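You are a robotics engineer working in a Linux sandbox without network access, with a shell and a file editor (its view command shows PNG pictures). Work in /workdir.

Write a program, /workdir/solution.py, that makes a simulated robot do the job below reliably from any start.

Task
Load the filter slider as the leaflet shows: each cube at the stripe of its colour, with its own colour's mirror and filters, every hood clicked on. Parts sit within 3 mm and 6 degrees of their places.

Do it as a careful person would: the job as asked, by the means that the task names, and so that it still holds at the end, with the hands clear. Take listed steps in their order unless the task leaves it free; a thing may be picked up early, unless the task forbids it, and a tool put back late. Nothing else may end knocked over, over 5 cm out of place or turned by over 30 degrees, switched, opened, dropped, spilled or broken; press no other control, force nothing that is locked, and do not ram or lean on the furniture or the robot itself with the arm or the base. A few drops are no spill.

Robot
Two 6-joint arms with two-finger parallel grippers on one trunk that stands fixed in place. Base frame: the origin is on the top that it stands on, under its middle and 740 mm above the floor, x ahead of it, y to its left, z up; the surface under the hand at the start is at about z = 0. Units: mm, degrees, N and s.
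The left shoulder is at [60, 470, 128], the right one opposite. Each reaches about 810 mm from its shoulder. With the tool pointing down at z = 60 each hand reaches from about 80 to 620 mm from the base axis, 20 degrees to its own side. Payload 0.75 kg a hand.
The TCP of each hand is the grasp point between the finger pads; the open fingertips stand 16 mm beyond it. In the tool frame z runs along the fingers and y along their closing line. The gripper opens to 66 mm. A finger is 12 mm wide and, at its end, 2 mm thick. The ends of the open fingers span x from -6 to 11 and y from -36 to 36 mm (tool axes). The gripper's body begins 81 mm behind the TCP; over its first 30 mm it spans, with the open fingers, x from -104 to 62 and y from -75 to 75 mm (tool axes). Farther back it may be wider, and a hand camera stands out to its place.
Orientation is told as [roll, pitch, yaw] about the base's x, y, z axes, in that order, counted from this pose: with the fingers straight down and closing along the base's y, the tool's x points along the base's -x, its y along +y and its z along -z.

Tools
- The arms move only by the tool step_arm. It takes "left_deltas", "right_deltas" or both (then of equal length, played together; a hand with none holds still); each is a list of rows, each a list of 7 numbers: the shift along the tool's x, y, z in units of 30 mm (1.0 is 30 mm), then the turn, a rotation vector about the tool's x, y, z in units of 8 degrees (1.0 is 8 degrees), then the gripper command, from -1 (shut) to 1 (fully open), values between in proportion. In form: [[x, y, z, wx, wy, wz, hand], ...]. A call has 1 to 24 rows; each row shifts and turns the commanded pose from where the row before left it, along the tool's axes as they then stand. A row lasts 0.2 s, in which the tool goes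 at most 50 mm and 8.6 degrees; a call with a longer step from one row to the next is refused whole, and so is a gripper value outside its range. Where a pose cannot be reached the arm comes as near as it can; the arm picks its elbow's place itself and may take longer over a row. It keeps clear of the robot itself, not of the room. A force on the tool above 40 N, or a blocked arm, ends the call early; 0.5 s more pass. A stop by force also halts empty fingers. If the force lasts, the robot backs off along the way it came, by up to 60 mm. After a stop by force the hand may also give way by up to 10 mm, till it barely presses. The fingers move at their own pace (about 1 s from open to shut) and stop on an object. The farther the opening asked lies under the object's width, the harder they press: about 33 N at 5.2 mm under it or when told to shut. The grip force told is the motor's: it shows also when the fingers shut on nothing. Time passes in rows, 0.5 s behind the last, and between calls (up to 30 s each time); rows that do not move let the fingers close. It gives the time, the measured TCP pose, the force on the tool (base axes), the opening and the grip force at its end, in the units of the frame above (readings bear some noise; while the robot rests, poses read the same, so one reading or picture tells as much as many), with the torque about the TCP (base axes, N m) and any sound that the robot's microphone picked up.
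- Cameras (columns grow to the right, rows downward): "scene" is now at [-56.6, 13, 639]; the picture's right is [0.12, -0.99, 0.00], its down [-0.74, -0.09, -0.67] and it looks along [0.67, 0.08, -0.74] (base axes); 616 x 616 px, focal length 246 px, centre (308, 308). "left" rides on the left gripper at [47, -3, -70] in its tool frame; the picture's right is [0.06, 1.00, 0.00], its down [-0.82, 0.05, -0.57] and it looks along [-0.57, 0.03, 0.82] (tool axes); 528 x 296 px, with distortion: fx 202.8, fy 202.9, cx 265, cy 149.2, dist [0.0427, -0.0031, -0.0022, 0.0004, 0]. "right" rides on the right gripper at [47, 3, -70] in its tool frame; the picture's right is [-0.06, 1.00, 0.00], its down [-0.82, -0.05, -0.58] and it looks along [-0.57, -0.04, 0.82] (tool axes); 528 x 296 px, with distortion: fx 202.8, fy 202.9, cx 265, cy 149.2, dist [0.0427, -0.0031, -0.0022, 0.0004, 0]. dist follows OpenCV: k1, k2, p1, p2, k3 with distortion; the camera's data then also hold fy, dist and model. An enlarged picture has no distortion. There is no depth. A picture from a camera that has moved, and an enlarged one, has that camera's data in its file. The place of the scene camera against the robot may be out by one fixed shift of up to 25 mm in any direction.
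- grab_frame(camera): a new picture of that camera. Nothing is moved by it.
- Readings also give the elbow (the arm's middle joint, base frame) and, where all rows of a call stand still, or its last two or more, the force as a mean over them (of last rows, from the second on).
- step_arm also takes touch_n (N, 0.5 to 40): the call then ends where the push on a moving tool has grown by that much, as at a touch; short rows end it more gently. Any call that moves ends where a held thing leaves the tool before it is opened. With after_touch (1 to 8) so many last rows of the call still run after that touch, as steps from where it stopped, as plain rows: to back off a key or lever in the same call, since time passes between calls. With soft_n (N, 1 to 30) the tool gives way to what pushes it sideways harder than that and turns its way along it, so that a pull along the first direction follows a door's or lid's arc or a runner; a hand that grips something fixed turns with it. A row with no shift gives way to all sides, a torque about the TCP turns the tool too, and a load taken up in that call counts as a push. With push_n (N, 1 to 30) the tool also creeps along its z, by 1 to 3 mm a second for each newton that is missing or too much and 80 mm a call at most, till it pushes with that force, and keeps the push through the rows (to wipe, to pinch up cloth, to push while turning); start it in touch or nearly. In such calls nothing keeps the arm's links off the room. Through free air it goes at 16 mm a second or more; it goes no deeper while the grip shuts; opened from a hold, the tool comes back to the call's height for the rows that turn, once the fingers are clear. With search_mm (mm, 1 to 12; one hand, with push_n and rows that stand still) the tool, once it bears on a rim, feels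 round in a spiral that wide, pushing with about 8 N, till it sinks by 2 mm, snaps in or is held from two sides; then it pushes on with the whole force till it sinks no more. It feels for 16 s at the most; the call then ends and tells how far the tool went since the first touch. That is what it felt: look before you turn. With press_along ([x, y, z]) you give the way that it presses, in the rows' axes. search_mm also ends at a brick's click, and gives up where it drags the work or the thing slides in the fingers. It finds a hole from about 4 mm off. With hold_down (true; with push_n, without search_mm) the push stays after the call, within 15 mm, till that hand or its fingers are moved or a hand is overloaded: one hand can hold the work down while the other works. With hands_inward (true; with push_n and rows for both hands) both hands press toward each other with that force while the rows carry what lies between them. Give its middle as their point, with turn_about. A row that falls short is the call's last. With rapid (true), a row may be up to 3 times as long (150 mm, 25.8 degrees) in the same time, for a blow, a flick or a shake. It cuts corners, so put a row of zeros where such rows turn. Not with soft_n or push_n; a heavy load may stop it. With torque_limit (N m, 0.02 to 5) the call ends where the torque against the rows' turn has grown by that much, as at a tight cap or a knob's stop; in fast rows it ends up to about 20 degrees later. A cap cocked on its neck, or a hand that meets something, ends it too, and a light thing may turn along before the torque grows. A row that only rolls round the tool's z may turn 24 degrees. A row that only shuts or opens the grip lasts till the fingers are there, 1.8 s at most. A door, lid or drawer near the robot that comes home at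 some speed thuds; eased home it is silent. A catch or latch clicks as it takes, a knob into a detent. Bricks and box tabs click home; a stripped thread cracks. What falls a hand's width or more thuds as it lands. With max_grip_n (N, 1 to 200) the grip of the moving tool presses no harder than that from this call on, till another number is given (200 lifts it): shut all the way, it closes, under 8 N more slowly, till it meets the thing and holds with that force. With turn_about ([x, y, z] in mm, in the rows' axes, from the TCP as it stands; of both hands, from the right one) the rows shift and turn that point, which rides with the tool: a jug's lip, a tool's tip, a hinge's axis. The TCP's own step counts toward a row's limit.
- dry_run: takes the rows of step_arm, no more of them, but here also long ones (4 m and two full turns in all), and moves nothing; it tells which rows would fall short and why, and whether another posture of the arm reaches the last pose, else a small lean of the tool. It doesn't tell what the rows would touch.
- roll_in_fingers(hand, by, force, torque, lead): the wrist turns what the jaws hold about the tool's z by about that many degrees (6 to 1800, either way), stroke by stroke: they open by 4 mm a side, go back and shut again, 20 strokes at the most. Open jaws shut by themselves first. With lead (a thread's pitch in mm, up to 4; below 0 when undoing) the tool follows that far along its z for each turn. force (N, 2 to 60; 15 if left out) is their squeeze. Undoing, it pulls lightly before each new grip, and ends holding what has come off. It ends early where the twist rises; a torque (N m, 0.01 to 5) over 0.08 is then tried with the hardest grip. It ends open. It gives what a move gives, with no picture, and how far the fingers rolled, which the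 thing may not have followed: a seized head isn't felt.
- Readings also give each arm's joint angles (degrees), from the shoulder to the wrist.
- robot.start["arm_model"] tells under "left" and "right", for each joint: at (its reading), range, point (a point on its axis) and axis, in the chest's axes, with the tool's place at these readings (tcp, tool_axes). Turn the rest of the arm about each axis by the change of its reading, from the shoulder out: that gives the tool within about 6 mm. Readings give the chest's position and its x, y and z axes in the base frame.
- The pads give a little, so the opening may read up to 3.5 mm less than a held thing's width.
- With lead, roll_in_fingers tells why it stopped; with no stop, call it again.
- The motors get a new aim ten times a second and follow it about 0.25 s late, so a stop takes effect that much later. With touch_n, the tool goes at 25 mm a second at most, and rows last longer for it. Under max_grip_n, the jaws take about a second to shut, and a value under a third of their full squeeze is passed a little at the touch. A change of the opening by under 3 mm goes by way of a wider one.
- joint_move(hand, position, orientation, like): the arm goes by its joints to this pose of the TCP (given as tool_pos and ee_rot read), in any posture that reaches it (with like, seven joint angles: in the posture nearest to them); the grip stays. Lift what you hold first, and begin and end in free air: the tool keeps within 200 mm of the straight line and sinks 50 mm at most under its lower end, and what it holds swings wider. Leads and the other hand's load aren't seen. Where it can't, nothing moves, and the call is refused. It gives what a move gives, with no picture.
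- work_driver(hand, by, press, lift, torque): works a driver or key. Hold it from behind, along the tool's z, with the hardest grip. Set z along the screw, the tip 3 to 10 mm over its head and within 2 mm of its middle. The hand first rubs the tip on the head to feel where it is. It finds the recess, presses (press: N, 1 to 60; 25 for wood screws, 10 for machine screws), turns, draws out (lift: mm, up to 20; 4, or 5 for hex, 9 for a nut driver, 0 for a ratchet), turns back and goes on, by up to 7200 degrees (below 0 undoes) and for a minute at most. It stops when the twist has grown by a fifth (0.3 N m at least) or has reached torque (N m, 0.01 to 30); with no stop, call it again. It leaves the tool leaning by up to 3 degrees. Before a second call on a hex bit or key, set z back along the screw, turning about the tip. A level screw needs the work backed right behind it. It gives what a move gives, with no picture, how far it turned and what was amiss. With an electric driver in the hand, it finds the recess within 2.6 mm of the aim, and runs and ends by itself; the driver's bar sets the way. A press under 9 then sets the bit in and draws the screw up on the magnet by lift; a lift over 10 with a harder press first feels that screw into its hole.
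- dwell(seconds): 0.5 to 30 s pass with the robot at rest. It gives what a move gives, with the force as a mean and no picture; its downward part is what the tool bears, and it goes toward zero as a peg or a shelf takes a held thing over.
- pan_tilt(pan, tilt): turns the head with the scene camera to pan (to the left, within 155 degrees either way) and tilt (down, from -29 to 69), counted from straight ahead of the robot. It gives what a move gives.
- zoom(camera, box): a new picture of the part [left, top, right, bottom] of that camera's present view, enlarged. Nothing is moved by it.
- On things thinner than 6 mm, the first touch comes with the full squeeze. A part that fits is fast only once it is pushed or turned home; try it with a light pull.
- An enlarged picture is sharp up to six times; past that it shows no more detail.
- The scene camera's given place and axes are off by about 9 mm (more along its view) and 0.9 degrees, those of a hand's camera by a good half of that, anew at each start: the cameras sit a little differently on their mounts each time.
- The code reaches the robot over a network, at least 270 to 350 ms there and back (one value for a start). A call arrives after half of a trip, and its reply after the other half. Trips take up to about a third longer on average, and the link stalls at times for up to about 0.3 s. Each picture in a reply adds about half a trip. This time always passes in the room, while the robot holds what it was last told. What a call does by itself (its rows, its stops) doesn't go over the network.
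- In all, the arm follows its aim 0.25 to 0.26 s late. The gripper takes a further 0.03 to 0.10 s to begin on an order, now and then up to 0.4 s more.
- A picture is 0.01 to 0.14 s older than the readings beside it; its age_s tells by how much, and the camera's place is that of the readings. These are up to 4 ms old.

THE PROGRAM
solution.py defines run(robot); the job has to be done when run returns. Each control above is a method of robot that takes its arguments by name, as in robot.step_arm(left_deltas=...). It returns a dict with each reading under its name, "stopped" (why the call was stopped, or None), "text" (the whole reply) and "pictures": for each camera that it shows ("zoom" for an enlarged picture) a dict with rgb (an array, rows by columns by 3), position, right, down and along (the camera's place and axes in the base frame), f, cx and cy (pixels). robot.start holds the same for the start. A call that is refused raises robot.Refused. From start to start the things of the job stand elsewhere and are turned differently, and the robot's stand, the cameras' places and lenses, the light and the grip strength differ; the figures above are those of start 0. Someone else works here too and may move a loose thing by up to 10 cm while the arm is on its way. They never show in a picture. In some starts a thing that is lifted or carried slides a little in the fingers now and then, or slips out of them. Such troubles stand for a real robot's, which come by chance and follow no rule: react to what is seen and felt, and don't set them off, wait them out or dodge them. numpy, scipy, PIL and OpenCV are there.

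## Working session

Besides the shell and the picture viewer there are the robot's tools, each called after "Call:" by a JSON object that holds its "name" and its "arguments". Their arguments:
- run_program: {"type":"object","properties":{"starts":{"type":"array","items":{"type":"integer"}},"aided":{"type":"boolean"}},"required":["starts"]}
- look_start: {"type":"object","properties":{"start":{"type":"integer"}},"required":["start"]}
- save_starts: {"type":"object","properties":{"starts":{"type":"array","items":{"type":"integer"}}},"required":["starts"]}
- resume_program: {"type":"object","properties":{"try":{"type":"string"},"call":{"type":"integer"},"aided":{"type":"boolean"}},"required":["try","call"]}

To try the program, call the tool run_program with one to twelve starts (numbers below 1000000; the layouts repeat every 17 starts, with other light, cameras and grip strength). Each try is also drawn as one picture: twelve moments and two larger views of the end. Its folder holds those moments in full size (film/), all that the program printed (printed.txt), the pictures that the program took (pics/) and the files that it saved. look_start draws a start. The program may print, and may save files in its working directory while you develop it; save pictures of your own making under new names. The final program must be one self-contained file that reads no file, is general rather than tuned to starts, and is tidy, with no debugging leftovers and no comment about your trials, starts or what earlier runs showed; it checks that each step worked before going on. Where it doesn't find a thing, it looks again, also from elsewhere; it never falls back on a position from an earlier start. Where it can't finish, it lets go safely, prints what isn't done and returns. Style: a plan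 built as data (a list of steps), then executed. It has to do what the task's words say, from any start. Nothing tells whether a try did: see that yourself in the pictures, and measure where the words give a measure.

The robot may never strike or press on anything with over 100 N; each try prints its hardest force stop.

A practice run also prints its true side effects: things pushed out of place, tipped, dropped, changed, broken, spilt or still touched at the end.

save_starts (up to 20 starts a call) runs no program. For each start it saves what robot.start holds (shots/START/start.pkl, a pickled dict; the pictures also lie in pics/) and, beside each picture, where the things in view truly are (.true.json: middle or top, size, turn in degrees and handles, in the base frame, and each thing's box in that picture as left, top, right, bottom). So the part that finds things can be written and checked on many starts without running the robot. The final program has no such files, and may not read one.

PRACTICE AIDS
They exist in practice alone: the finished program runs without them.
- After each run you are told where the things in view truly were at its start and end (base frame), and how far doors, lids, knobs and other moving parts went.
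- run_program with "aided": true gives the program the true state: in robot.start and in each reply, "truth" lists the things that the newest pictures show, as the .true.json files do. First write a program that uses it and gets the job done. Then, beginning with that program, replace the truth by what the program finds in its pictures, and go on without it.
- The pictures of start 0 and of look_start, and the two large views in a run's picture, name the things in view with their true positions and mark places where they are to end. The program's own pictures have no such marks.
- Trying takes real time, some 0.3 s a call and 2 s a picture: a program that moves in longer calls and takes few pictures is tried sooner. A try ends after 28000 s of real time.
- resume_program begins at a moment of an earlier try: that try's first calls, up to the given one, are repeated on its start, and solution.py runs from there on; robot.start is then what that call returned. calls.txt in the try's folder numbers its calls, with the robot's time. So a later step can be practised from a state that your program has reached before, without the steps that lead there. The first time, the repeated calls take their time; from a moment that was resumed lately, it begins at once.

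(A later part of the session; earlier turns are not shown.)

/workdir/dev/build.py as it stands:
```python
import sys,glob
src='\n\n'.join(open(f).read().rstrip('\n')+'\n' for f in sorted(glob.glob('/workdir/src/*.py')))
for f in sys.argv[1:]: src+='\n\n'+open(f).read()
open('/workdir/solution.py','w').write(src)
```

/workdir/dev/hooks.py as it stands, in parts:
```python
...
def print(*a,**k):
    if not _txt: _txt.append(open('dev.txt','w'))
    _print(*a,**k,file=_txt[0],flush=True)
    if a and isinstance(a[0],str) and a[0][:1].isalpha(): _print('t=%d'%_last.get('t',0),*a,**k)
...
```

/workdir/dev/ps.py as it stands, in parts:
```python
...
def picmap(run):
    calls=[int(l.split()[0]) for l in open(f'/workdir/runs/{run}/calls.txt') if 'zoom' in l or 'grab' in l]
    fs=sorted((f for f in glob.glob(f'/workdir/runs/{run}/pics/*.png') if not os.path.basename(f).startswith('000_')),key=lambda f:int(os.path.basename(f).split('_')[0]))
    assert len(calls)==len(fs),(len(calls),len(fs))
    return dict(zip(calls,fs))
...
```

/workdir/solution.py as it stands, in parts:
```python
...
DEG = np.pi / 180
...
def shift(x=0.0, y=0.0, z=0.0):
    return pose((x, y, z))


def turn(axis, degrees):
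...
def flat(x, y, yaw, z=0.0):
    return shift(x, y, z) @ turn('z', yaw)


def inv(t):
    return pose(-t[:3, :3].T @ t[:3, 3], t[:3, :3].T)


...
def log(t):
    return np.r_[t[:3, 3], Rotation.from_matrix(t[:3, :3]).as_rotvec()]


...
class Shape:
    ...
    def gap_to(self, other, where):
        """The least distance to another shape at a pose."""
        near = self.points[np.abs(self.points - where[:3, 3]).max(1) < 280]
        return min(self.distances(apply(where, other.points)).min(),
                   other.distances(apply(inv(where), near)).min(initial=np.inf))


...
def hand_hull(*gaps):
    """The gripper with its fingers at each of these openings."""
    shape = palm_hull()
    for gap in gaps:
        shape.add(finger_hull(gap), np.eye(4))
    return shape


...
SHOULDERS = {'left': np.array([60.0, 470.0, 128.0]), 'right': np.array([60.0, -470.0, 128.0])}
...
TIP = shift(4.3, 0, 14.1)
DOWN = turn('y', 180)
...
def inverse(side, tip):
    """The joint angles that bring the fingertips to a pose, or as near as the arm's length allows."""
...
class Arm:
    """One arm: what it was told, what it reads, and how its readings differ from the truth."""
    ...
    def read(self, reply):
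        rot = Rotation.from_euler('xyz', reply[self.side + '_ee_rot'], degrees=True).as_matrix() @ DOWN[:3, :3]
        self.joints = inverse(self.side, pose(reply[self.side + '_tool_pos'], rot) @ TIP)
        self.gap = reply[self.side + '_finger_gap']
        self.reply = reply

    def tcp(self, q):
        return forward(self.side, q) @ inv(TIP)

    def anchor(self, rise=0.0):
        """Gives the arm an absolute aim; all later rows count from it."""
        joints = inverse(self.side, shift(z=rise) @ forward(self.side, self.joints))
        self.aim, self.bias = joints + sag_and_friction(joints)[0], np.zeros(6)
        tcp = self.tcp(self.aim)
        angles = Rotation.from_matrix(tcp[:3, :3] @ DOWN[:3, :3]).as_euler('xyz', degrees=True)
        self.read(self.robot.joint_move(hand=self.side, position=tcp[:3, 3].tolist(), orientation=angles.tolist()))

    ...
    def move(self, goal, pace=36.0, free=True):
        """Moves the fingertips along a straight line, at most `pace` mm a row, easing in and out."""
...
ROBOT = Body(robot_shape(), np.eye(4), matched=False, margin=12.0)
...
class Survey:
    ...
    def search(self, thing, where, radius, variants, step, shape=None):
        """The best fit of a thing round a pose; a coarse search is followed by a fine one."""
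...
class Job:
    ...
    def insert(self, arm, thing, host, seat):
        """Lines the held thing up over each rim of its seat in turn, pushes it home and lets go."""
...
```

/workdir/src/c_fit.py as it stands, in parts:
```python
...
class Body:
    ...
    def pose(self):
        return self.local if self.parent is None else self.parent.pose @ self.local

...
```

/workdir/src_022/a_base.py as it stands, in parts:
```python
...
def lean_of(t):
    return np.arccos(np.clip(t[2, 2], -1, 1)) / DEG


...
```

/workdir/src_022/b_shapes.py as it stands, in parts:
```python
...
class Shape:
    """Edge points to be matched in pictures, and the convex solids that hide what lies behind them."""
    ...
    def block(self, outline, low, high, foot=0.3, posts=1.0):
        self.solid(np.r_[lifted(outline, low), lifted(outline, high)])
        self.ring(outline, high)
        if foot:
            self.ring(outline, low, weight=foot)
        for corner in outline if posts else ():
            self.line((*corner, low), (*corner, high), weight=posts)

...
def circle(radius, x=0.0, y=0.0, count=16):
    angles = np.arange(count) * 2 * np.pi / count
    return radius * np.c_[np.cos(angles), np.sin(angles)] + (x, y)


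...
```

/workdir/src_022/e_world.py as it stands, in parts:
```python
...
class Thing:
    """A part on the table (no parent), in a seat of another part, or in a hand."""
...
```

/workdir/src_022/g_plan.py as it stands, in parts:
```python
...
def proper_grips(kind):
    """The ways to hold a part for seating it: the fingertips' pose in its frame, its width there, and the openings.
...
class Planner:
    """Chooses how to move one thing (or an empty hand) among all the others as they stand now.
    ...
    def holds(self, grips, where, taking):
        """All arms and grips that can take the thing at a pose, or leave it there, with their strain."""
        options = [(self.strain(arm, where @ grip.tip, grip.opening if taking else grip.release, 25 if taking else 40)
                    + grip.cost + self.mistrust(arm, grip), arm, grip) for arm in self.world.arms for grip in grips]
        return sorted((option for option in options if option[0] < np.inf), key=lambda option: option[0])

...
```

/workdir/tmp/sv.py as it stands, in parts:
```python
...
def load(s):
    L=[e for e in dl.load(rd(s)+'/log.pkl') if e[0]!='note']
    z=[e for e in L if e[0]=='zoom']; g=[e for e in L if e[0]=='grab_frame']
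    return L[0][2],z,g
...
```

View /workdir/tmp/a.png

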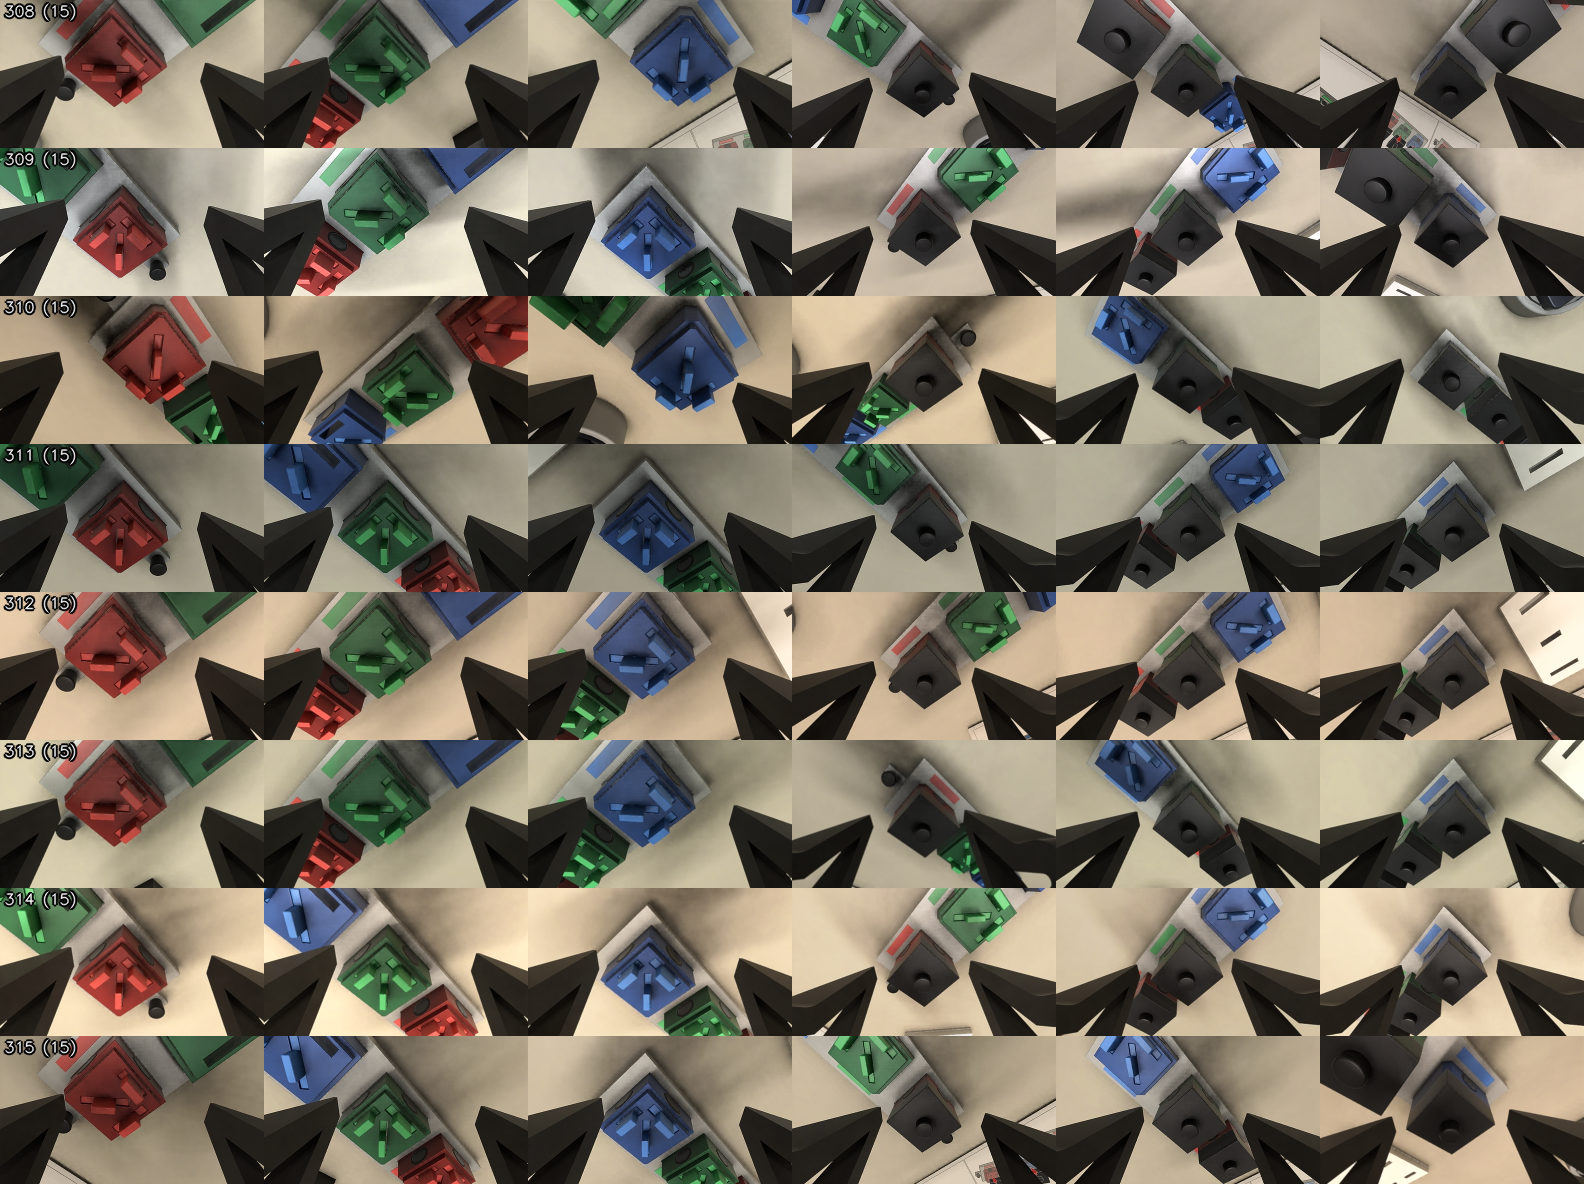

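Call:
{"name": "run_program", "arguments": {"starts": [316,317,318,319,320,321,322,323]}}

```text
start 316: the program ran to its end; ended at 1151 s after 550 calls; force stops 0; side effects: none; picture: runs/023_start316/film.png
truly, at the start (base frame, mm): filter slider middle [313.0, -6.0, 13.0], turned 84.0 degrees; filter cube middle [285.0, -294.0, 18.0], turned 15.0 degrees; mirror middle [261.0, 285.0, 27.0], turned -66.0 degrees; narrow filter middle [329.0, 250.0, 27.0], turned -66.0 degrees; wide filter middle [305.0, 305.0, 27.0], turned -66.0 degrees; filter cube middle [283.0, -406.0, 18.0], turned 70.0 degrees; mirror middle [373.0, 269.0, 27.0], turned -66.0 degrees; narrow filter middle [237.0, 340.0, 27.0], turned -66.0 degrees; wide filter middle [324.0, 379.0, 27.0], turned -66.0 degrees; filter cube middle [201.0, -84.0, 18.0], turned -162.0 degrees; mirror middle [281.0, 360.0, 27.0], turned -66.0 degrees; narrow filter middle [349.0, 324.0, 27.0], turned -66.0 degrees; wide filter middle [285.0, 230.0, 27.0], turned -66.0 degrees; light hood middle [292.0, -200.0, 19.0], turned 69.0 degrees; light hood middle [420.0, -330.0, 19.0], turned 53.0 degrees; light hood middle [409.0, -482.0, 19.0], turned 129.0 degrees
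truly, at the end (base frame, mm): filter slider middle [313.0, -6.0, 13.0], turned 84.0 degrees; filter cube middle [298.0, -96.0, 27.0], turned 84.0 degrees; narrow filter middle [297.0, -115.0, 37.0], turned 174.0 degrees; wide filter middle [280.0, -94.0, 37.0], turned 84.0 degrees; filter cube middle [306.0, -19.0, 27.0], turned 84.0 degrees; mirror middle [310.0, -17.0, 37.0], turned 39.0 degrees; wide filter middle [288.0, -17.0, 37.0], turned 84.0 degrees; filter cube middle [314.0, 59.0, 27.0], turned 84.0 degrees; mirror middle [318.0, 62.0, 37.0], turned 39.0 degrees; narrow filter middle [313.0, 40.0, 37.0], turned 174.0 degrees; wide filter middle [296.0, 61.0, 37.0], turned 84.0 degrees; light hood middle [314.0, 59.0, 58.0], turned 85.0 degrees; light hood middle [306.0, -19.0, 58.0], turned 84.0 degrees; light hood middle [298.0, -96.0, 58.0], turned 175.0 degrees; optics holder middle [305.0, 305.0, 9.0], turned -66.0 degrees
The slider is loaded.

start 317: the program ran to its end; ended at 1345 s after 645 calls; force stops 0; side effects: none; picture: runs/023_start317/film.png
truly, at the start (base frame, mm): filter slider middle [181.0, 6.0, 13.0], turned -96.0 degrees; filter cube middle [88.0, -318.0, 18.0], turned -15.0 degrees; mirror middle [149.0, 313.0, 27.0], turned -114.0 degrees; narrow filter middle [168.0, 238.0, 27.0], turned -114.0 degrees; wide filter middle [192.0, 293.0, 27.0], turned -114.0 degrees; filter cube middle [290.0, -403.0, 18.0], turned -64.0 degrees; mirror middle [211.0, 219.0, 27.0], turned -114.0 degrees; narrow filter middle [173.0, 367.0, 27.0], turned -114.0 degrees; wide filter middle [261.0, 328.0, 27.0], turned -114.0 degrees; filter cube middle [199.0, -238.0, 18.0], turned -148.0 degrees; mirror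 middle [217.0, 348.0, 27.0], turned -114.0 degrees; narrow filter middle [236.0, 273.0, 27.0], turned -114.0 degrees; wide filter middle [124.0, 258.0, 27.0], turned -114.0 degrees; light hood middle [302.0, -94.0, 19.0], turned -113.0 degrees; light hood middle [349.0, -226.0, 19.0], turned -152.0 degrees; light hood middle [477.0, -295.0, 19.0], turned 36.0 degrees
truly, at the end (base frame, mm): filter slider middle [181.0, 6.0, 13.0], turned -96.0 degrees; filter cube middle [196.0, 96.0, 27.0], turned -95.0 degrees; filter cube middle [188.0, 18.0, 27.0], turned -95.0 degrees; filter cube middle [180.0, -59.0, 27.0], turned -96.0 degrees; light hood middle [180.0, -59.0, 58.0], turned 84.0 degrees; light hood middle [188.0, 18.0, 58.0], turned 84.0 degrees; light hood middle [196.0, 96.0, 58.0], turned -95.0 degrees; optics holder middle [193.0, 293.0, 9.0], turned -114.0 degrees
blue cube: the right hand stays 14 mm short of its goal
blue cube: the right hand stays 14 mm short of its goal
red hood: the hood does not show where it was expected
The slider is loaded.

start 318: the program ran to its end; ended at 1314 s after 591 calls; force stops 0; side effects: none; picture: runs/023_start318/film.png
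truly, at the start (base frame, mm): filter slider middle [285.0, 84.0, 13.0], turned 117.0 degrees; filter cube middle [372.0, -259.0, 18.0], turned 0.0 degrees; mirror middle [397.0, 372.0, 27.0], turned -76.0 degrees; narrow filter middle [458.0, 326.0, 27.0], turned -76.0 degrees; wide filter middle [443.0, 384.0, 27.0], turned -76.0 degrees; filter cube middle [252.0, -357.0, 18.0], turned 81.0 degrees; mirror middle [505.0, 338.0, 27.0], turned -76.0 degrees; narrow filter middle [382.0, 431.0, 27.0], turned -76.0 degrees; wide filter middle [475.0, 454.0, 27.0], turned -76.0 degrees; filter cube middle [278.0, -138.0, 18.0], turned -173.0 degrees; mirror middle [428.0, 442.0, 27.0], turned -76.0 degrees; narrow filter middle [490.0, 396.0, 27.0], turned -76.0 degrees; wide filter middle [412.0, 314.0, 27.0], turned -76.0 degrees; light hood middle [473.0, -88.0, 19.0], turned 108.0 degrees; light hood middle [379.0, -169.0, 19.0], turned 8.0 degrees; light hood middle [436.0, -368.0, 19.0], turned 19.0 degrees
truly, at the end (base frame, mm): filter slider middle [285.0, 84.0, 13.0], turned 117.0 degrees; filter cube middle [322.0, 0.0, 27.0], turned 117.0 degrees; mirror middle [323.0, 5.0, 37.0], turned 73.0 degrees; narrow filter middle [331.0, -17.0, 37.0], turned -153.0 degrees; wide filter middle [305.0, -9.0, 37.0], turned 117.0 degrees; filter cube middle [286.0, 69.0, 27.0], turned 118.0 degrees; mirror middle [288.0, 74.0, 37.0], turned 73.0 degrees; narrow filter middle [295.0, 53.0, 37.0], turned -152.0 degrees; wide filter middle [270.0, 61.0, 37.0], turned 118.0 degrees; filter cube middle [250.0, 138.0, 27.0], turned 117.0 degrees; mirror middle [252.0, 143.0, 37.0], turned 73.0 degrees; narrow filter middle [259.0, 122.0, 37.0], turned -153.0 degrees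; wide filter middle [234.0, 129.0, 37.0], turned 117.0 degrees; light hood middle [250.0, 138.0, 58.0], turned -153.0 degrees; light hood middle [286.0, 69.0, 58.0], turned 118.0 degrees; light hood middle [322.0, 0.0, 58.0], turned 117.0 degrees
The slider is loaded.

start 319: the program ran to its end; ended at 1322 s after 650 calls; force stops 0; side effects: none; picture: runs/023_start319/film.png
truly, at the start (base frame, mm): filter slider middle [318.0, 117.0, 13.0], turned -81.0 degrees; filter cube middle [422.0, -206.0, 18.0], turned -91.0 degrees; mirror middle [385.0, 368.0, 27.0], turned -71.0 degrees; narrow filter middle [450.0, 327.0, 27.0], turned -71.0 degrees; wide filter middle [430.0, 384.0, 27.0], turned -71.0 degrees; filter cube middle [213.0, -364.0, 18.0], turned 27.0 degrees; mirror middle [495.0, 343.0, 27.0], turned -71.0 degrees; narrow filter middle [365.0, 425.0, 27.0], turned -71.0 degrees; wide filter middle [455.0, 457.0, 27.0], turned -71.0 degrees; filter cube middle [289.0, -101.0, 18.0], turned -145.0 degrees; mirror middle [410.0, 441.0, 27.0], turned -71.0 degrees; narrow filter middle [475.0, 400.0, 27.0], turned -71.0 degrees; wide filter middle [404.0, 312.0, 27.0], turned -71.0 degrees; light hood middle [450.0, 54.0, 19.0], turned -46.0 degrees; light hood middle [537.0, -225.0, 19.0], turned 57.0 degrees; light hood middle [444.0, -388.0, 19.0], turned -53.0 degrees
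truly, at the end (base frame, mm): filter slider middle [318.0, 117.0, 13.0], turned -81.0 degrees; filter cube middle [309.0, 208.0, 27.0], turned -80.0 degrees; mirror middle [306.0, 204.0, 37.0], turned -125.0 degrees; narrow filter middle [306.0, 227.0, 37.0], turned 10.0 degrees; wide filter middle [327.0, 211.0, 37.0], turned -80.0 degrees; filter cube middle [322.0, 131.0, 27.0], turned -81.0 degrees; mirror middle [319.0, 127.0, 37.0], turned -126.0 degrees; narrow filter middle [319.0, 150.0, 37.0], turned 9.0 degrees; filter cube middle [334.0, 54.0, 27.0], turned -81.0 degrees; mirror middle [331.0, 50.0, 37.0], turned -126.0 degrees; narrow filter middle [331.0, 73.0, 37.0], turned 9.0 degrees; wide filter middle [353.0, 57.0, 37.0], turned -82.0 degrees; light hood middle [334.0, 54.0, 58.0], turned -171.0 degrees; light hood middle [322.0, 131.0, 58.0], turned -81.0 degrees; light hood middle [309.0, 208.0, 58.0], turned -170.0 degrees; optics holder middle [430.0, 384.0, 9.0], turned -71.0 degrees
red cube: the slider does not show where it was expected
green hood: the hood does not show where it was expected
The slider is loaded.

start 320: the program ran to its end; ended at 1293 s after 628 calls; force stops 0; side effects: none; picture: runs/023_start320/film.png
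truly, at the start (base frame, mm): filter slider middle [300.0, 3.0, 13.0], turned -78.0 degrees; filter cube middle [293.0, -321.0, 18.0], turned 35.0 degrees; mirror middle [339.0, 287.0, 27.0], turned -108.0 degrees; narrow filter middle [366.0, 215.0, 27.0], turned -108.0 degrees; wide filter middle [385.0, 272.0, 27.0], turned -108.0 degrees; filter cube middle [215.0, -429.0, 18.0], turned -91.0 degrees; mirror middle [411.0, 200.0, 27.0], turned -108.0 degrees; narrow filter middle [358.0, 344.0, 27.0], turned -108.0 degrees; wide filter middle [449.0, 314.0, 27.0], turned -108.0 degrees; filter cube middle [235.0, -221.0, 18.0], turned 173.0 degrees; mirror middle [403.0, 329.0, 27.0], turned -108.0 degrees; narrow filter middle [430.0, 257.0, 27.0], turned -108.0 degrees; wide filter middle [320.0, 230.0, 27.0], turned -108.0 degrees; light hood middle [436.0, -132.0, 19.0], turned -65.0 degrees; light hood middle [390.0, -290.0, 19.0], turned 87.0 degrees; light hood middle [445.0, -370.0, 19.0], turned -75.0 degrees
truly, at the end (base frame, mm): filter slider middle [300.0, 3.0, 13.0], turned -78.0 degrees; filter cube middle [287.0, 93.0, 27.0], turned -78.0 degrees; mirror middle [284.0, 89.0, 37.0], turned -123.0 degrees; narrow filter middle [283.0, 112.0, 37.0], turned 12.0 degrees; wide filter middle [305.0, 97.0, 37.0], turned -78.0 degrees; filter cube middle [304.0, 17.0, 27.0], turned -78.0 degrees; mirror middle [301.0, 13.0, 37.0], turned -123.0 degrees; narrow filter middle [300.0, 35.0, 37.0], turned 12.0 degrees; wide filter middle [322.0, 21.0, 37.0], turned -78.0 degrees; filter cube middle [319.0, -60.0, 27.0], turned -78.0 degrees; narrow filter middle [315.0, -41.0, 37.0], turned 13.0 degrees; wide filter middle [337.0, -55.0, 37.0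], turned -78.0 degrees; light hood middle [319.0, -60.0, 58.0], turned -168.0 degrees; light hood middle [304.0, 17.0, 58.0], turned -78.0 degrees; light hood middle [287.0, 93.0, 58.0], turned -168.0 degrees; optics holder middle [385.0, 273.0, 9.0], turned -108.0 degrees
blue hood: the right arm was stopped: stopped in row 10 (right hand): the held thing left the tool; the commanded pose is now the measured one
The slider is loaded.

start 321: the program ran to its end; ended at 1199 s after 604 calls; force stops 0; side effects: none; picture: runs/023_start321/film.png
truly, at the start (base frame, mm): filter slider middle [288.0, 9.0, 13.0], turned -170.0 degrees; filter cube middle [268.0, -235.0, 18.0], turned 11.0 degrees; mirror middle [196.0, 213.0, 27.0], turned -61.0 degrees; narrow filter middle [267.0, 183.0, 27.0], turned -61.0 degrees; wide filter middle [238.0, 235.0, 27.0], turned -61.0 degrees; filter cube middle [374.0, -303.0, 18.0], turned -96.0 degrees; mirror middle [309.0, 206.0, 27.0], turned -61.0 degrees; narrow filter middle [167.0, 265.0, 27.0], turned -61.0 degrees; wide filter middle [252.0, 311.0, 27.0], turned -61.0 degrees; filter cube middle [285.0, -128.0, 18.0], turned -102.0 degrees; mirror middle [210.0, 288.0, 27.0], turned -61.0 degrees; narrow filter middle [280.0, 258.0, 27.0], turned -61.0 degrees; wide filter middle [225.0, 160.0, 27.0], turned -61.0 degrees; light hood middle [428.0, -118.0, 19.0], turned -130.0 degrees; light hood middle [503.0, -274.0, 19.0], turned 121.0 degrees; light hood middle [302.0, -420.0, 19.0], turned 0.0 degrees
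truly, at the end (base frame, mm): filter slider middle [288.0, 9.0, 13.0], turned -170.0 degrees; filter cube middle [379.0, 18.0, 27.0], turned -170.0 degrees; narrow filter middle [398.0, 21.0, 37.0], turned -80.0 degrees; filter cube middle [302.0, 5.0, 27.0], turned -170.0 degrees; mirror middle [298.0, 8.0, 37.0], turned 145.0 degrees; filter cube middle [225.0, -8.0, 27.0], turned -170.0 degrees; narrow filter middle [244.0, -4.0, 37.0], turned -79.0 degrees; light hood middle [225.0, -8.0, 58.0], turned 10.0 degrees; light hood middle [302.0, 5.0, 58.0], turned -80.0 degrees; light hood middle [379.0, 18.0, 58.0], turned -170.0 degrees; optics holder middle [238.0, 236.0, 9.0], turned -61.0 degrees
red hood: the hood does not show where it was expected
The slider is loaded.

start 322: the program ran to its end; ended at 1247 s after 584 calls; force stops 0; side effects: none; picture: runs/023_start322/film.png
truly, at the start (base frame, mm): filter slider middle [261.0, 50.0, 13.0], turned -91.0 degrees; filter cube middle [174.0, -152.0, 18.0], turned 0.0 degrees; mirror middle [163.0, 328.0, 27.0], turned -112.0 degrees; narrow filter middle [186.0, 254.0, 27.0], turned -112.0 degrees; wide filter middle [208.0, 310.0, 27.0], turned -112.0 degrees; filter cube middle [239.0, -304.0, 18.0], turned -51.0 degrees; mirror middle [230.0, 237.0, 27.0], turned -112.0 degrees; narrow filter middle [185.0, 383.0, 27.0], turned -112.0 degrees; wide filter middle [275.0, 348.0, 27.0], turned -112.0 degrees; filter cube middle [328.0, -178.0, 18.0], turned -172.0 degrees; mirror middle [230.0, 366.0, 27.0], turned -112.0 degrees; narrow filter middle [252.0, 292.0, 27.0], turned -112.0 degrees; wide filter middle [141.0, 272.0, 27.0], turned -112.0 degrees; light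 hood middle [372.0, -46.0, 19.0], turned 169.0 degrees; light hood middle [448.0, -179.0, 19.0], turned 97.0 degrees; light hood middle [330.0, -269.0, 19.0], turned -77.0 degrees
truly, at the end (base frame, mm): filter slider middle [261.0, 49.0, 13.0], turned -91.0 degrees; filter cube middle [269.0, 140.0, 27.0], turned -91.0 degrees; filter cube middle [268.0, 62.0, 27.0], turned -91.0 degrees; wide filter middle [286.0, 61.0, 37.0], turned -91.0 degrees; filter cube middle [266.0, -16.0, 27.0], turned -91.0 degrees; mirror middle [263.0, -20.0, 37.0], turned -136.0 degrees; narrow filter middle [266.0, 2.0, 37.0], turned -1.0 degrees; light hood middle [266.0, -16.0, 58.0], turned -1.0 degrees; light hood middle [268.0, 62.0, 58.0], turned -1.0 degrees; light hood middle [269.0, 140.0, 58.0], turned 179.0 degrees; optics holder middle [208.0, 310.0, 9.0], turned -111.0 degrees
red cube: the red cube does not show where it was expected
The slider is loaded.

start 323: the program ran to its end; ended at 1230 s after 603 calls; force stops 0; side effects: none; picture: runs/023_start323/film.png
truly, at the start (base frame, mm): filter slider middle [278.0, 113.0, 13.0], turned 126.0 degrees; filter cube middle [239.0, -243.0, 18.0], turned -38.0 degrees; mirror middle [326.0, 386.0, 27.0], turned -95.0 degrees; narrow filter middle [368.0, 322.0, 27.0], turned -95.0 degrees; wide filter middle [373.0, 382.0, 27.0], turned -95.0 degrees; filter cube middle [342.0, -312.0, 18.0], turned -153.0 degrees; mirror middle [415.0, 317.0, 27.0], turned -95.0 degrees; narrow filter middle [331.0, 446.0, 27.0], turned -95.0 degrees; wide filter middle [427.0, 437.0, 27.0], turned -95.0 degrees; filter cube middle [314.0, -72.0, 18.0], turned 155.0 degrees; mirror middle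 [379.0, 442.0, 27.0], turned -95.0 degrees; narrow filter middle [421.0, 377.0, 27.0], turned -95.0 degrees; wide filter middle [320.0, 327.0, 27.0], turned -95.0 degrees; light hood middle [417.0, -99.0, 19.0], turned -119.0 degrees; light hood middle [514.0, -125.0, 19.0], turned 98.0 degrees; light hood middle [571.0, -296.0, 19.0], turned 62.0 degrees
truly, at the end (base frame, mm): filter slider middle [278.0, 113.0, 13.0], turned 126.0 degrees; filter cube middle [326.0, 35.0, 27.0], turned 126.0 degrees; mirror middle [327.0, 40.0, 37.0], turned 81.0 degrees; narrow filter middle [337.0, 21.0, 37.0], turned -144.0 degrees; wide filter middle [311.0, 24.0, 37.0], turned 127.0 degrees; filter cube middle [280.0, 98.0, 27.0], turned 126.0 degrees; mirror middle [281.0, 103.0, 37.0], turned 81.0 degrees; narrow filter middle [291.0, 83.0, 37.0], turned -144.0 degrees; wide filter middle [266.0, 87.0, 37.0], turned 126.0 degrees; filter cube middle [234.0, 161.0, 27.0], turned 126.0 degrees; mirror middle [235.0, 166.0, 37.0], turned 81.0 degrees; narrow filter middle [245.0, 147.0, 37.0], turned -144.0 degrees; wide filter middle [219.0, 150.0, 37.0], turned 127.0 degrees; light hood middle [234.0, 161.0, 58.0], turned -53.0 degrees; light hood middle [280.0, 98.0, 58.0], turned -144.0 degrees; light hood middle [326.0, 35.0, 58.0], turned 126.0 degrees
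The slider is loaded.
```

```bash
cd /workdir; python dev/fin.py 023 316:313,-6,84 317:181,6,-96 318:285,84,117 319:318,117,-81 320:300,3,-78 321:288,9,-170 322:261,50,-91 323:278,113,126; cat runs/023_start317/printed.txt; grep -n "zoom\|grab" runs/023_start317/calls.txt | awk '{print $1,$2,$4}' | sed -n 30,90p | tr '\n' ';'
```

```text
blue cube: the right hand stays 14 mm short of its goal
blue cube: the right hand stays 14 mm short of its goal
red hood: the hood does not show where it was expected
The slider is loaded.
71:71 141.2 zoom;73:73 144.0 zoom;75:75 147.4 zoom;82:82 161.4 zoom;86:86 173.8 zoom;88:88 176.5 zoom;102:102 202.5 grab_frame;103:103 203.0 zoom;104:104 203.5 zoom;105:105 204.0 zoom;106:106 204.5 zoom;107:107 205.0 zoom;108:108 205.5 zoom;109:109 206.0 zoom;110:110 206.5 zoom;111:111 207.0 zoom;112:112 207.5 zoom;113:113 208.0 zoom;114:114 208.5 zoom;117:117 223.4 zoom;119:119 226.4 zoom;133:133 252.0 grab_frame;134:134 252.5 zoom;135:135 253.0 zoom;136:136 253.5 zoom;137:137 254.0 zoom;138:138 254.5 zoom;139:139 255.0 zoom;140:140 255.5 zoom;141:141 256.0 zoom;142:142 256.5 zoom;143:143 257.0 zoom;144:144 257.5 zoom;145:145 258.0 zoom;148:148 271.9 zoom;150:150 274.9 zoom;152:152 277.2 zoom;156:156 284.6 zoom;160:160 297.6 zoom;171:171 330.0 zoom;173:173 333.9 zoom;176:176 337.9 zoom;183:183 349.2 zoom;188:188 363.4 zoom;190:190 367.1 zoom;193:193 371.3 zoom;195:195 374.8 zoom;202:202 388.0 zoom;205:205 398.5 zoom;207:207 402.4 zoom;209:209 404.8 zoom;215:215 414.1 zoom;218:218 421.9 zoom;220:220 424.9 zoom;222:222 427.8 zoom;224:224 431.9 zoom;231:231 447.2 zoom;233:233 455.0 zoom;235:235 458.9 zoom;237:237 461.4 zoom;244:244 471.9 zoom;
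```

View /workdir/tmp/a.png

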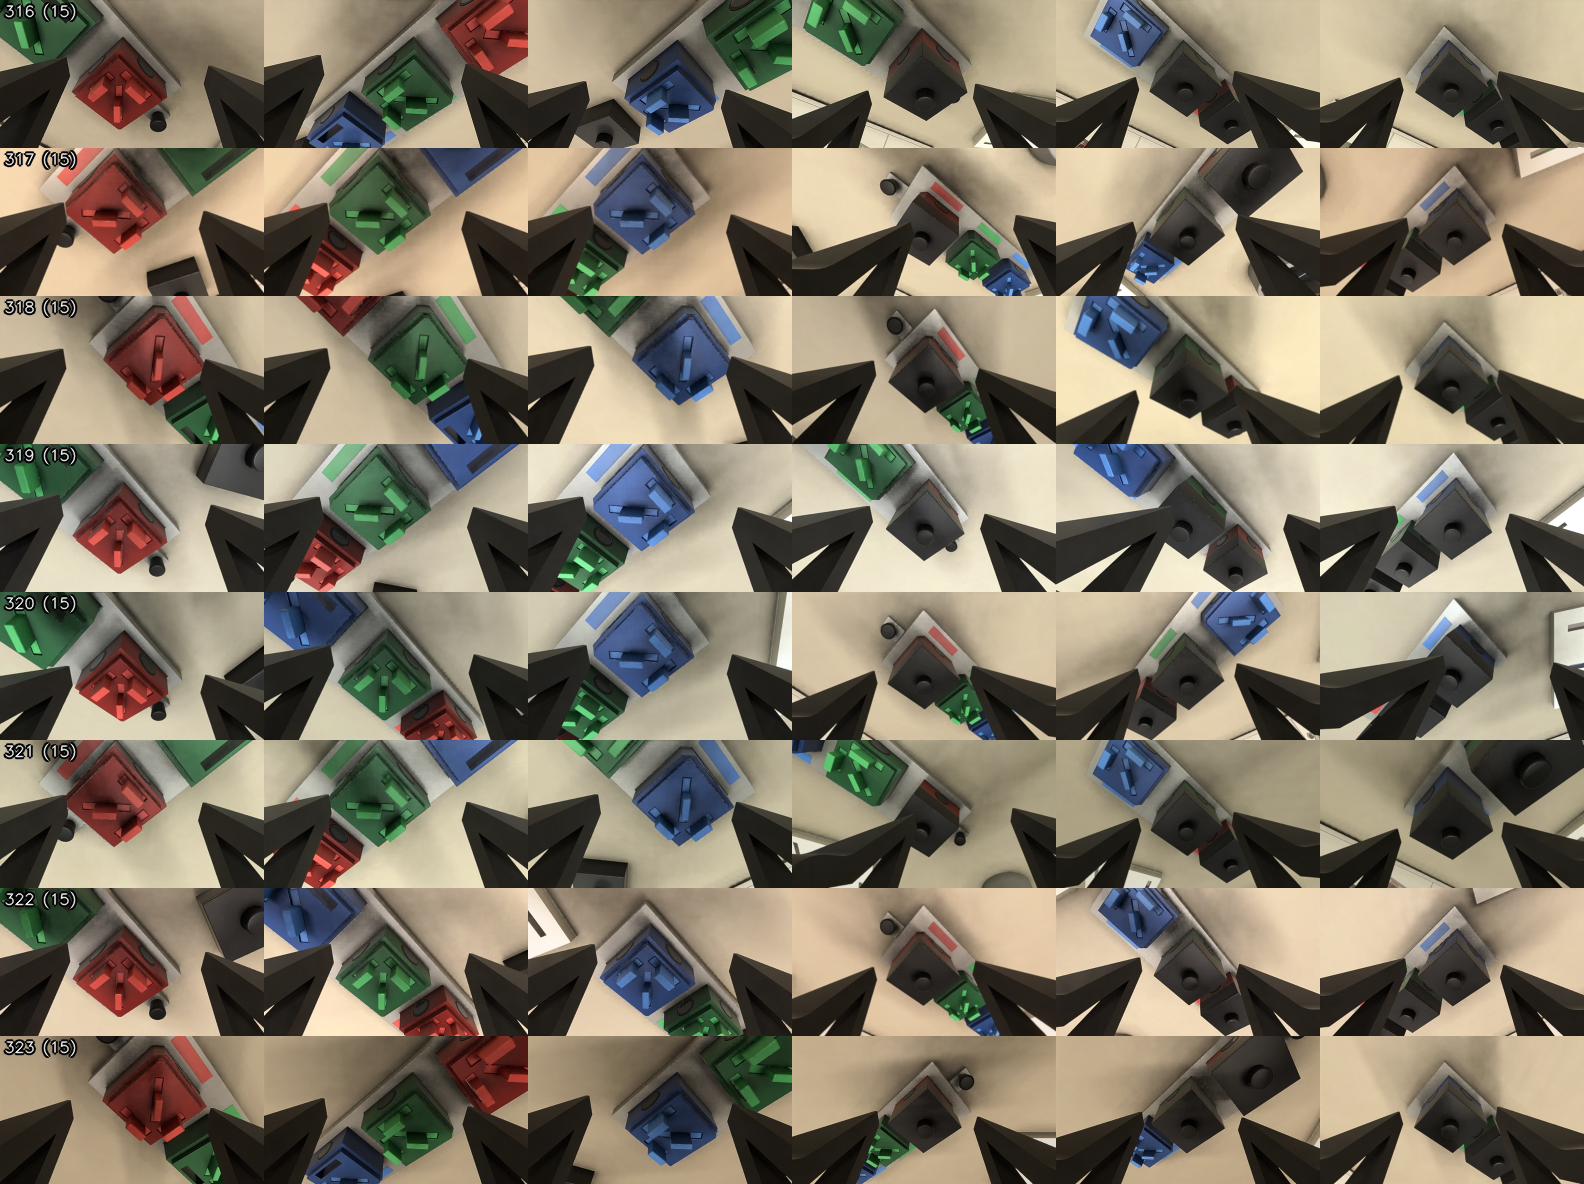

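```bash
cd /workdir; cp solution.py tmp/final_022.py; cat > dev/exp8.py <<'E'
# ---- dev: map the self-collision limit near the shoulder with dry_run
import re,pickle
def run(robot):
    arm=Arm(robot,'right'); Arm(robot,'left'); arm.anchor(30); out=[]; S=SHOULDERS['right']
    for waist in (0,45,80):
        def at(r,z,roll,lean,side=0): return flat(S[0],S[1],waist,z)@shift(r)@turn('y',lean)@turn('x',side)@DOWN@turn('z',roll)
        arm.move(at(300,200,0,0))
        start=arm.tcp(arm.aim)
        for z,lean,roll in itertools.product((12,40) if waist else (12,40,100),(-16,0,16),(0,30,60,90,120,150,-45,-90,-135)):
            rs=np.arange(230,120,-5); P=[start,at(300,200,roll,lean)@inv(TIP)]+[at(r,z,roll,lean)@inv(TIP) for r in rs]
            rows=[[*(log(inv(a)@b)[:3]/30),*(log(inv(a)@b)[3:]/DEG/8),1.0] for a,b in zip(P,P[1:])]
            t=robot.dry_run(right_deltas=rows)['text']
            out.append((waist,z,lean,roll,rs,t))
        pickle.dump(out,open('dry.pkl','wb'))
    print(out[3][-1][:900])
E
python dev/build.py dev/exp8.py
```

```text
(no output)
```

Call:
{"name": "run_program", "arguments": {"starts": [3], "aided": true}}

```text
start 3: the program ran to its end; ended at 80 s after 193 calls; force stops 0; side effects: none; picture: runs/024_start3/film.png
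truly, at the start (base frame, mm): filter slider middle [222.0, 9.0, 13.0], turned -60.0 degrees; filter cube middle [186.0, -336.0, 18.0], turned 15.0 degrees; mirror middle [280.0, 255.0, 27.0], turned -59.0 degrees; narrow filter middle [352.0, 228.0, 27.0], turned -59.0 degrees; wide filter middle [321.0, 280.0, 27.0], turned -59.0 degrees; filter cube middle [291.0, -384.0, 18.0], turned 156.0 degrees; mirror middle [393.0, 253.0, 27.0], turned -59.0 degrees; narrow filter middle [249.0, 307.0, 27.0], turned -59.0 degrees; wide filter middle [331.0, 356.0, 27.0], turned -59.0 degrees; filter cube middle [205.0, -190.0, 18.0], turned 179.0 degrees; mirror middle [290.0, 331.0, 27.0], turned -59.0 degrees; narrow filter middle [362.0, 304.0, 27.0], turned -59.0 degrees; wide filter middle [310.0, 204.0, 27.0], turned -59.0 degrees; light hood middle [415.0, -174.0, 19.0], turned -155.0 degrees; light hood middle [387.0, -318.0, 19.0], turned 124.0 degrees; light hood middle [518.0, -347.0, 19.0], turned -118.0 degrees
truly, at the end (base frame, mm): filter slider middle [222.0, 9.0, 13.0], turned -60.0 degrees; filter cube middle [186.0, -336.0, 18.0], turned 15.0 degrees; mirror middle [280.0, 255.0, 27.0], turned -59.0 degrees; narrow filter middle [352.0, 228.0, 27.0], turned -59.0 degrees; wide filter middle [321.0, 280.0, 27.0], turned -59.0 degrees; filter cube middle [291.0, -384.0, 18.0], turned 156.0 degrees; mirror middle [393.0, 253.0, 27.0], turned -59.0 degrees; narrow filter middle [249.0, 307.0, 27.0], turned -59.0 degrees; wide filter middle [331.0, 356.0, 27.0], turned -59.0 degrees; filter cube middle [205.0, -190.0, 18.0], turned 179.0 degrees; mirror middle [290.0, 331.0, 27.0], turned -59.0 degrees; narrow filter middle [362.0, 304.0, 27.0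], turned -59.0 degrees; wide filter middle [310.0, 204.0, 27.0], turned -59.0 degrees; light hood middle [415.0, -174.0, 19.0], turned -155.0 degrees; light hood middle [518.0, -347.0, 19.0], turned -118.0 degrees; optics holder middle [321.0, 280.0, 9.0], turned -59.0 degrees
right hand would fall short: row 7, 8, 9, 10, 11, 12, 13, 14, 15, 16, 17, 18, 19, 20, 21, 22, 23 (row 7: the arm would meet the robot's body; short by 5.0 mm and 0.0 degrees; no clear posture reaches the last pose from here)
```

```bash
cd /workdir; cp tmp/final_022.py solution.py; cat > tmp/dr1.py <<'E'
exec(open('/workdir/tmp/sv.py').read())
import pickle,re
D=pickle.load(open('runs/024_start3/dry.pkl','rb')); S=SHOULDERS['right']; T={}
def at(waist,r,z,roll,lean): return flat(S[0],S[1],waist,z)@shift(r)@turn('y',lean)@DOWN@turn('z',roll)
for w,z,lean,roll,rs,t in D:
    m=re.search(r'short: row (\d+)',t); why=re.search(r'\(row \d+: ([^;]*)',t)
    r=None if not m else rs[max(int(m[1])-2,0)]
    tip=at(w,r or 125,z,roll,lean); 
    mine=next((x for x in rs if ROBOT.shape.gap_to(hand_hull(),at(w,x,z,roll,lean))<3 or inverse('right',at(w,x,z,roll,lean))[2]>164),0)
    T.setdefault((w,z,lean),[]).append((roll,'%s%s/%d'%(r or '-','' if not why or 'body' in why[1] else '*',mine)))
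for k,v in T.items(): print('%-14s'%(k,),' '.join('%9s'%x for _,x in sorted(v)))
print([r for r,_ in sorted(v)]); print({re.search(r'\(row \d+: ([^;]*)',t)[1] for *_,t in D if 'short:' in t})
E
python tmp/dr1.py; python - <<'E'
import json,sys
sys.argv=['']; sys.path.insert(0,'/workdir/dev'); import ps
m=ps.picmap('023_start317')
for c in (86,88,117,119,148,150,152):
    d=json.load(open(m[c][:-4]+'.json')); print(c,m[c][-14:],d['position'],d['along'],d['right'])
E
```

```text
(0, 12, -16)     195/230   205/200   185/220   180/180   170/205   200/220   205/200   205/225   190/230
(0, 12, 0)       170/205   165/150   160/170   130/150   155/155   165/170   165/150   165/175   160/210
(0, 12, 16)      150/170   145/125   140/140     -/125   135/125   150/140   145/125   150/145   140/175
(0, 40, -16)     185/230   180/190   175/210   135/180   170/195   185/210   180/190   185/215   175/230
(0, 40, 0)       160/205   160/150   150/170     -/150   145/155   160/170   160/150   160/175   150/210
(0, 40, 16)      145/170   145/125   135/140     -/125   130/125   145/140   145/125   145/145   135/175
(0, 100, -16)      -/230     -/175     -/195     -/170     -/180     -/195     -/175     -/200     -/230
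(0, 100, 0)          -/0       -/0     -/135     -/150     -/150       -/0       -/0       -/0       -/0
(0, 100, 16)         -/0       -/0       -/0       -/0       -/0       -/0       -/0       -/0       -/0
(45, 12, -16)    195/230   210/200   180/220   185/180   175/205   200/220   210/200   205/225   190/230
(45, 12, 0)      175/205   170/150   160/170   130/150   155/155   175/170   170/150   175/175   155/210
(45, 12, 16)     155/170   155/125   140/140     -/125   135/125   155/140   150/125   155/145   135/175
(45, 40, -16)    190/230   185/190   175/210   130/180   165/195   190/210   185/190   190/215   175/230
(45, 40, 0)      165/205   165/150   150/170     -/150   140/155   165/170   165/150   170/175   145/210
(45, 40, 16)     150/170   150/125   135/140     -/125   130/125   150/140   150/125   150/145   130/175
(80, 12, -16)    190/230   200/200   185/220   180/180   175/205   190/220   200/200   200/225   190/230
(80, 12, 0)      160/205   160/150   160/175   125/145   150/155   155/170   160/150   165/175   155/210
(80, 12, 16)     140/170     145/0   140/145     -/125   130/125   140/140     145/0   145/145   140/175
(80, 40, -16)    175/230   175/190   175/215   135/175   160/195   175/210   175/190   180/215   175/230
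(80, 40, 0)      150/205   160/150   150/175     -/145   135/155   150/170   155/150   160/175   150/210
(80, 40, 16)     135/170   140/125   135/145     -/125   125/125   135/140   140/125   145/145   135/180
[-135, -90, -45, 0, 30, 60, 90, 120, 150]
{"the arm would meet the robot's body"}
86 s/106_zoom.png [161.6, -343.2, 172.4] [-0.6559, 0.1744, -0.7345] [-0.2909, -0.9561, 0.0328]
88 s/108_zoom.png [147.8, -336.3, 135.4] [-0.6536, 0.1654, -0.7386] [-0.279, -0.9597, 0.0321]
117 s/141_zoom.png [176.5, -298.9, 173.2] [-0.6536, 0.1665, -0.7383] [-0.2815, -0.9589, 0.0329]
119 s/143_zoom.png [145.7, -334.9, 133.6] [-0.648, 0.1748, -0.7413] [-0.2847, -0.9584, 0.0229]
148 s/175_zoom.png [121.6, -381.4, 191.9] [0.1371, 0.4057, -0.9037] [-0.9596, 0.2806, -0.0196]
150 s/177_zoom.png [82.0, -351.3, 142.7] [0.1497, 0.4106, -0.8994] [-0.9591, 0.2812, -0.0312]
152 s/179_zoom.png [82.5, -349.7, 131.5] [0.1451, 0.4073, -0.9017] [-0.9577, 0.2867, -0.0246]
```

```bash
cd /workdir; cat > tmp/dr2.py <<'E'
exec(open('/workdir/tmp/sv.py').read())
import pickle,re
S=SHOULDERS['right']
def rs(R,H):
    shape = Shape(8.0)
    for x, y, radius, height in ((0, 0, 30, 200), (0, 0, 60, 25), (60, 470, 105, 25), (60, -470, 105, 25),(60, 470, R, H), (60, -470, R, H)):
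        shape.block(circle(radius, x, y), 0, height)
    return shape
D=pickle.load(open('runs/024_start3/dry.pkl','rb'))
def at(waist,r,z,roll,lean): return flat(S[0],S[1],waist,z)@shift(r)@turn('y',lean)@DOWN@turn('z',roll)
for R,H in ((70,170),(85,160),(90,160),(90,170),(95,160)):
    sh=rs(R,H); gaps=[]
    for w,z,lean,roll,r_,t in D:
        m=re.search(r'short: row (\d+)',t)
        if m: gaps.append(sh.gap_to(hand_hull(),at(w,r_[max(int(m[1])-2,0)],z,roll,lean)))
    print(R,H,'model gap at first blocked pose: percentiles',np.percentile(gaps,[0,25,50,75,90,100]).round())
    ROBOT.shape=sh
    class W: 
        waiting=None
        def loose(s): return []
    class A: side='right'
    w=W(); w.arms=[A()]
    for kind in ('cube',):
      for r in (125,135,145,155,170,190):
        out=[]
        for yaw in (0,15,30,45,60,75):
            t=Thing(kind,'red',flat(S[0],S[1],60)@shift(r)@turn('z',yaw)); h=Planner(w,t,[],0).holds(proper_grips(kind),t.pose,True)
            out.append('none' if not h else '%.1f l%d r%d'%(h[0][0],180-lean_of(h[0][2].tip)+.5,inverse('right',t.pose@h[0][2].tip)[5]))
        print('  ',r,' | '.join('%-13s'%o for o in out))
E
python tmp/dr2.py
```

```text
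70 170 model gap at first blocked pose: percentiles [-52. -25. -11.   4.  14.  27.]
   125 3.6 l24 r0    | 4.0 l24 r-6   | 4.1 l24 r-12  | none          | 4.3 l24 r12   | 4.0 l24 r6   
   135 2.3 l16 r0    | 2.8 l16 r-8   | 2.6 l16 r-16  | 4.2 l24 r-19  | 2.7 l16 r16   | 2.5 l16 r8   
   145 1.4 l8 r0     | 1.9 l8 r-10   | 1.8 l8 r-21   | 3.5 l24 r20   | 2.0 l16 r16   | 1.6 l8 r10   
   155 0.7 l8 r0     | 1.1 l8 r-10   | 1.0 l8 r-22   | 2.1 l16 r26   | 1.2 l8 r22    | 1.0 l8 r10   
   170 0.2 l8 r0     | 0.3 l8 r-11   | 0.4 l8 r-22   | 1.0 l8 r-33   | 0.5 l8 r22    | 0.4 l8 r11   
   190 0.0 l0 r0     | 0.0 l0 r-14   | 0.0 l0 r-29   | 0.3 l8 r-34   | 0.0 l0 r29    | 0.0 l0 r14   
85 160 model gap at first blocked pose: percentiles [-63. -32. -22.  -7.  -1.  14.]
   125 4.8 l32 r0    | 5.0 l32 r-5   | none          | none          | 5.4 l32 r10   | 5.0 l32 r5   
   135 3.8 l24 r0    | 4.2 l24 r-6   | 4.3 l24 r-13  | 5.0 l32 r-15  | 4.3 l32 r10   | 4.1 l24 r6   
   145 2.7 l16 r0    | 3.7 l24 r-6   | 3.6 l24 r-13  | 4.5 l32 r-16  | 3.6 l24 r13   | 2.9 l16 r8   
   155 1.8 l8 r0     | 2.3 l16 r-8   | 2.2 l16 r-17  | 3.6 l24 r20   | 2.3 l16 r17   | 2.1 l16 r8   
   170 0.7 l8 r0     | 1.1 l8 r-11   | 1.2 l8 r-22   | 2.2 l16 r-26  | 1.1 l8 r22    | 0.8 l8 r11   
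   190 0.1 l0 r0     | 0.2 l8 r-11   | 0.3 l8 r-22   | 0.8 l8 r-34   | 0.3 l8 r22    | 0.2 l8 r11   
90 160 model gap at first blocked pose: percentiles [-67. -37. -27. -11.  -6.  11.]
   125 5.0 l32 r0    | 5.3 l32 r-5   | none          | none          | none          | 5.2 l32 r5   
   135 4.3 l24 r0    | 4.8 l32 r-5   | 5.1 l32 r-10  | none          | 4.5 l32 r10   | 4.8 l32 r5   
   145 3.7 l24 r0    | 3.8 l24 r-6   | 3.9 l24 r-13  | 4.7 l32 r16   | 3.8 l24 r13   | 3.7 l24 r6   
   155 2.3 l16 r0    | 2.7 l16 r-8   | 2.6 l16 r-17  | 4.0 l24 r20   | 2.6 l16 r17   | 2.4 l16 r8   
   170 1.0 l8 r0     | 1.5 l8 r-11   | 1.5 l8 r-22   | 2.6 l16 r-26  | 1.4 l8 r22    | 1.1 l8 r11   
   190 0.2 l8 r0     | 0.3 l8 r-11   | 0.5 l8 r-22   | 1.1 l8 r-34   | 0.4 l8 r22    | 0.4 l8 r11   
90 170 model gap at first blocked pose: percentiles [-69. -39. -28. -15.  -6.  10.]
   125 5.0 l32 r0    | none          | none          | none          | none          | 5.2 l32 r5   
   135 4.3 l32 r0    | 4.6 l32 r-5   | 5.1 l32 r-10  | none          | 4.5 l32 r10   | 4.7 l32 r5   
   145 3.6 l24 r0    | 4.0 l24 r-6   | 3.9 l24 r-13  | 4.7 l32 r16   | 3.8 l24 r13   | 3.7 l24 r6   
   155 2.3 l16 r0    | 2.8 l16 r-8   | 2.6 l16 r-17  | 4.0 l24 r20   | 2.6 l16 r17   | 2.4 l16 r8   
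   170 1.0 l8 r0     | 1.4 l8 r-11   | 1.5 l8 r-22   | 2.6 l16 r-26  | 1.3 l8 r22    | 1.1 l8 r11   
   190 0.2 l8 r0     | 0.4 l8 r-11   | 0.4 l8 r-22   | 1.1 l8 r-34   | 0.4 l8 r22    | 0.4 l8 r11   
95 160 model gap at first blocked pose: percentiles [-70. -40. -29. -15.  -8.   7.]
   125 none          | none          | none          | none          | none          | none         
   135 4.8 l32 r0    | 5.0 l32 r-5   | 5.3 l32 r-10  | none          | 4.9 l32 r10   | 4.9 l32 r5   
   145 3.8 l24 r0    | 4.3 l24 r-6   | 4.3 l24 r-13  | 4.9 l32 r16   | 4.2 l32 r11   | 4.1 l24 r6   
   155 2.7 l16 r0    | 3.7 l24 r-6   | 3.5 l24 r-13  | 4.3 l32 r17   | 3.5 l24 r13   | 2.9 l16 r8   
   170 1.4 l8 r0     | 1.8 l8 r-11   | 1.8 l8 r-22   | 3.4 l24 r-21  | 1.7 l8 r22    | 1.5 l8 r11   
   190 0.3 l8 r0     | 0.5 l8 r-11   | 0.7 l8 r-22   | 1.5 l8 r-34   | 0.6 l8 r22    | 0.5 l8 r11   
```

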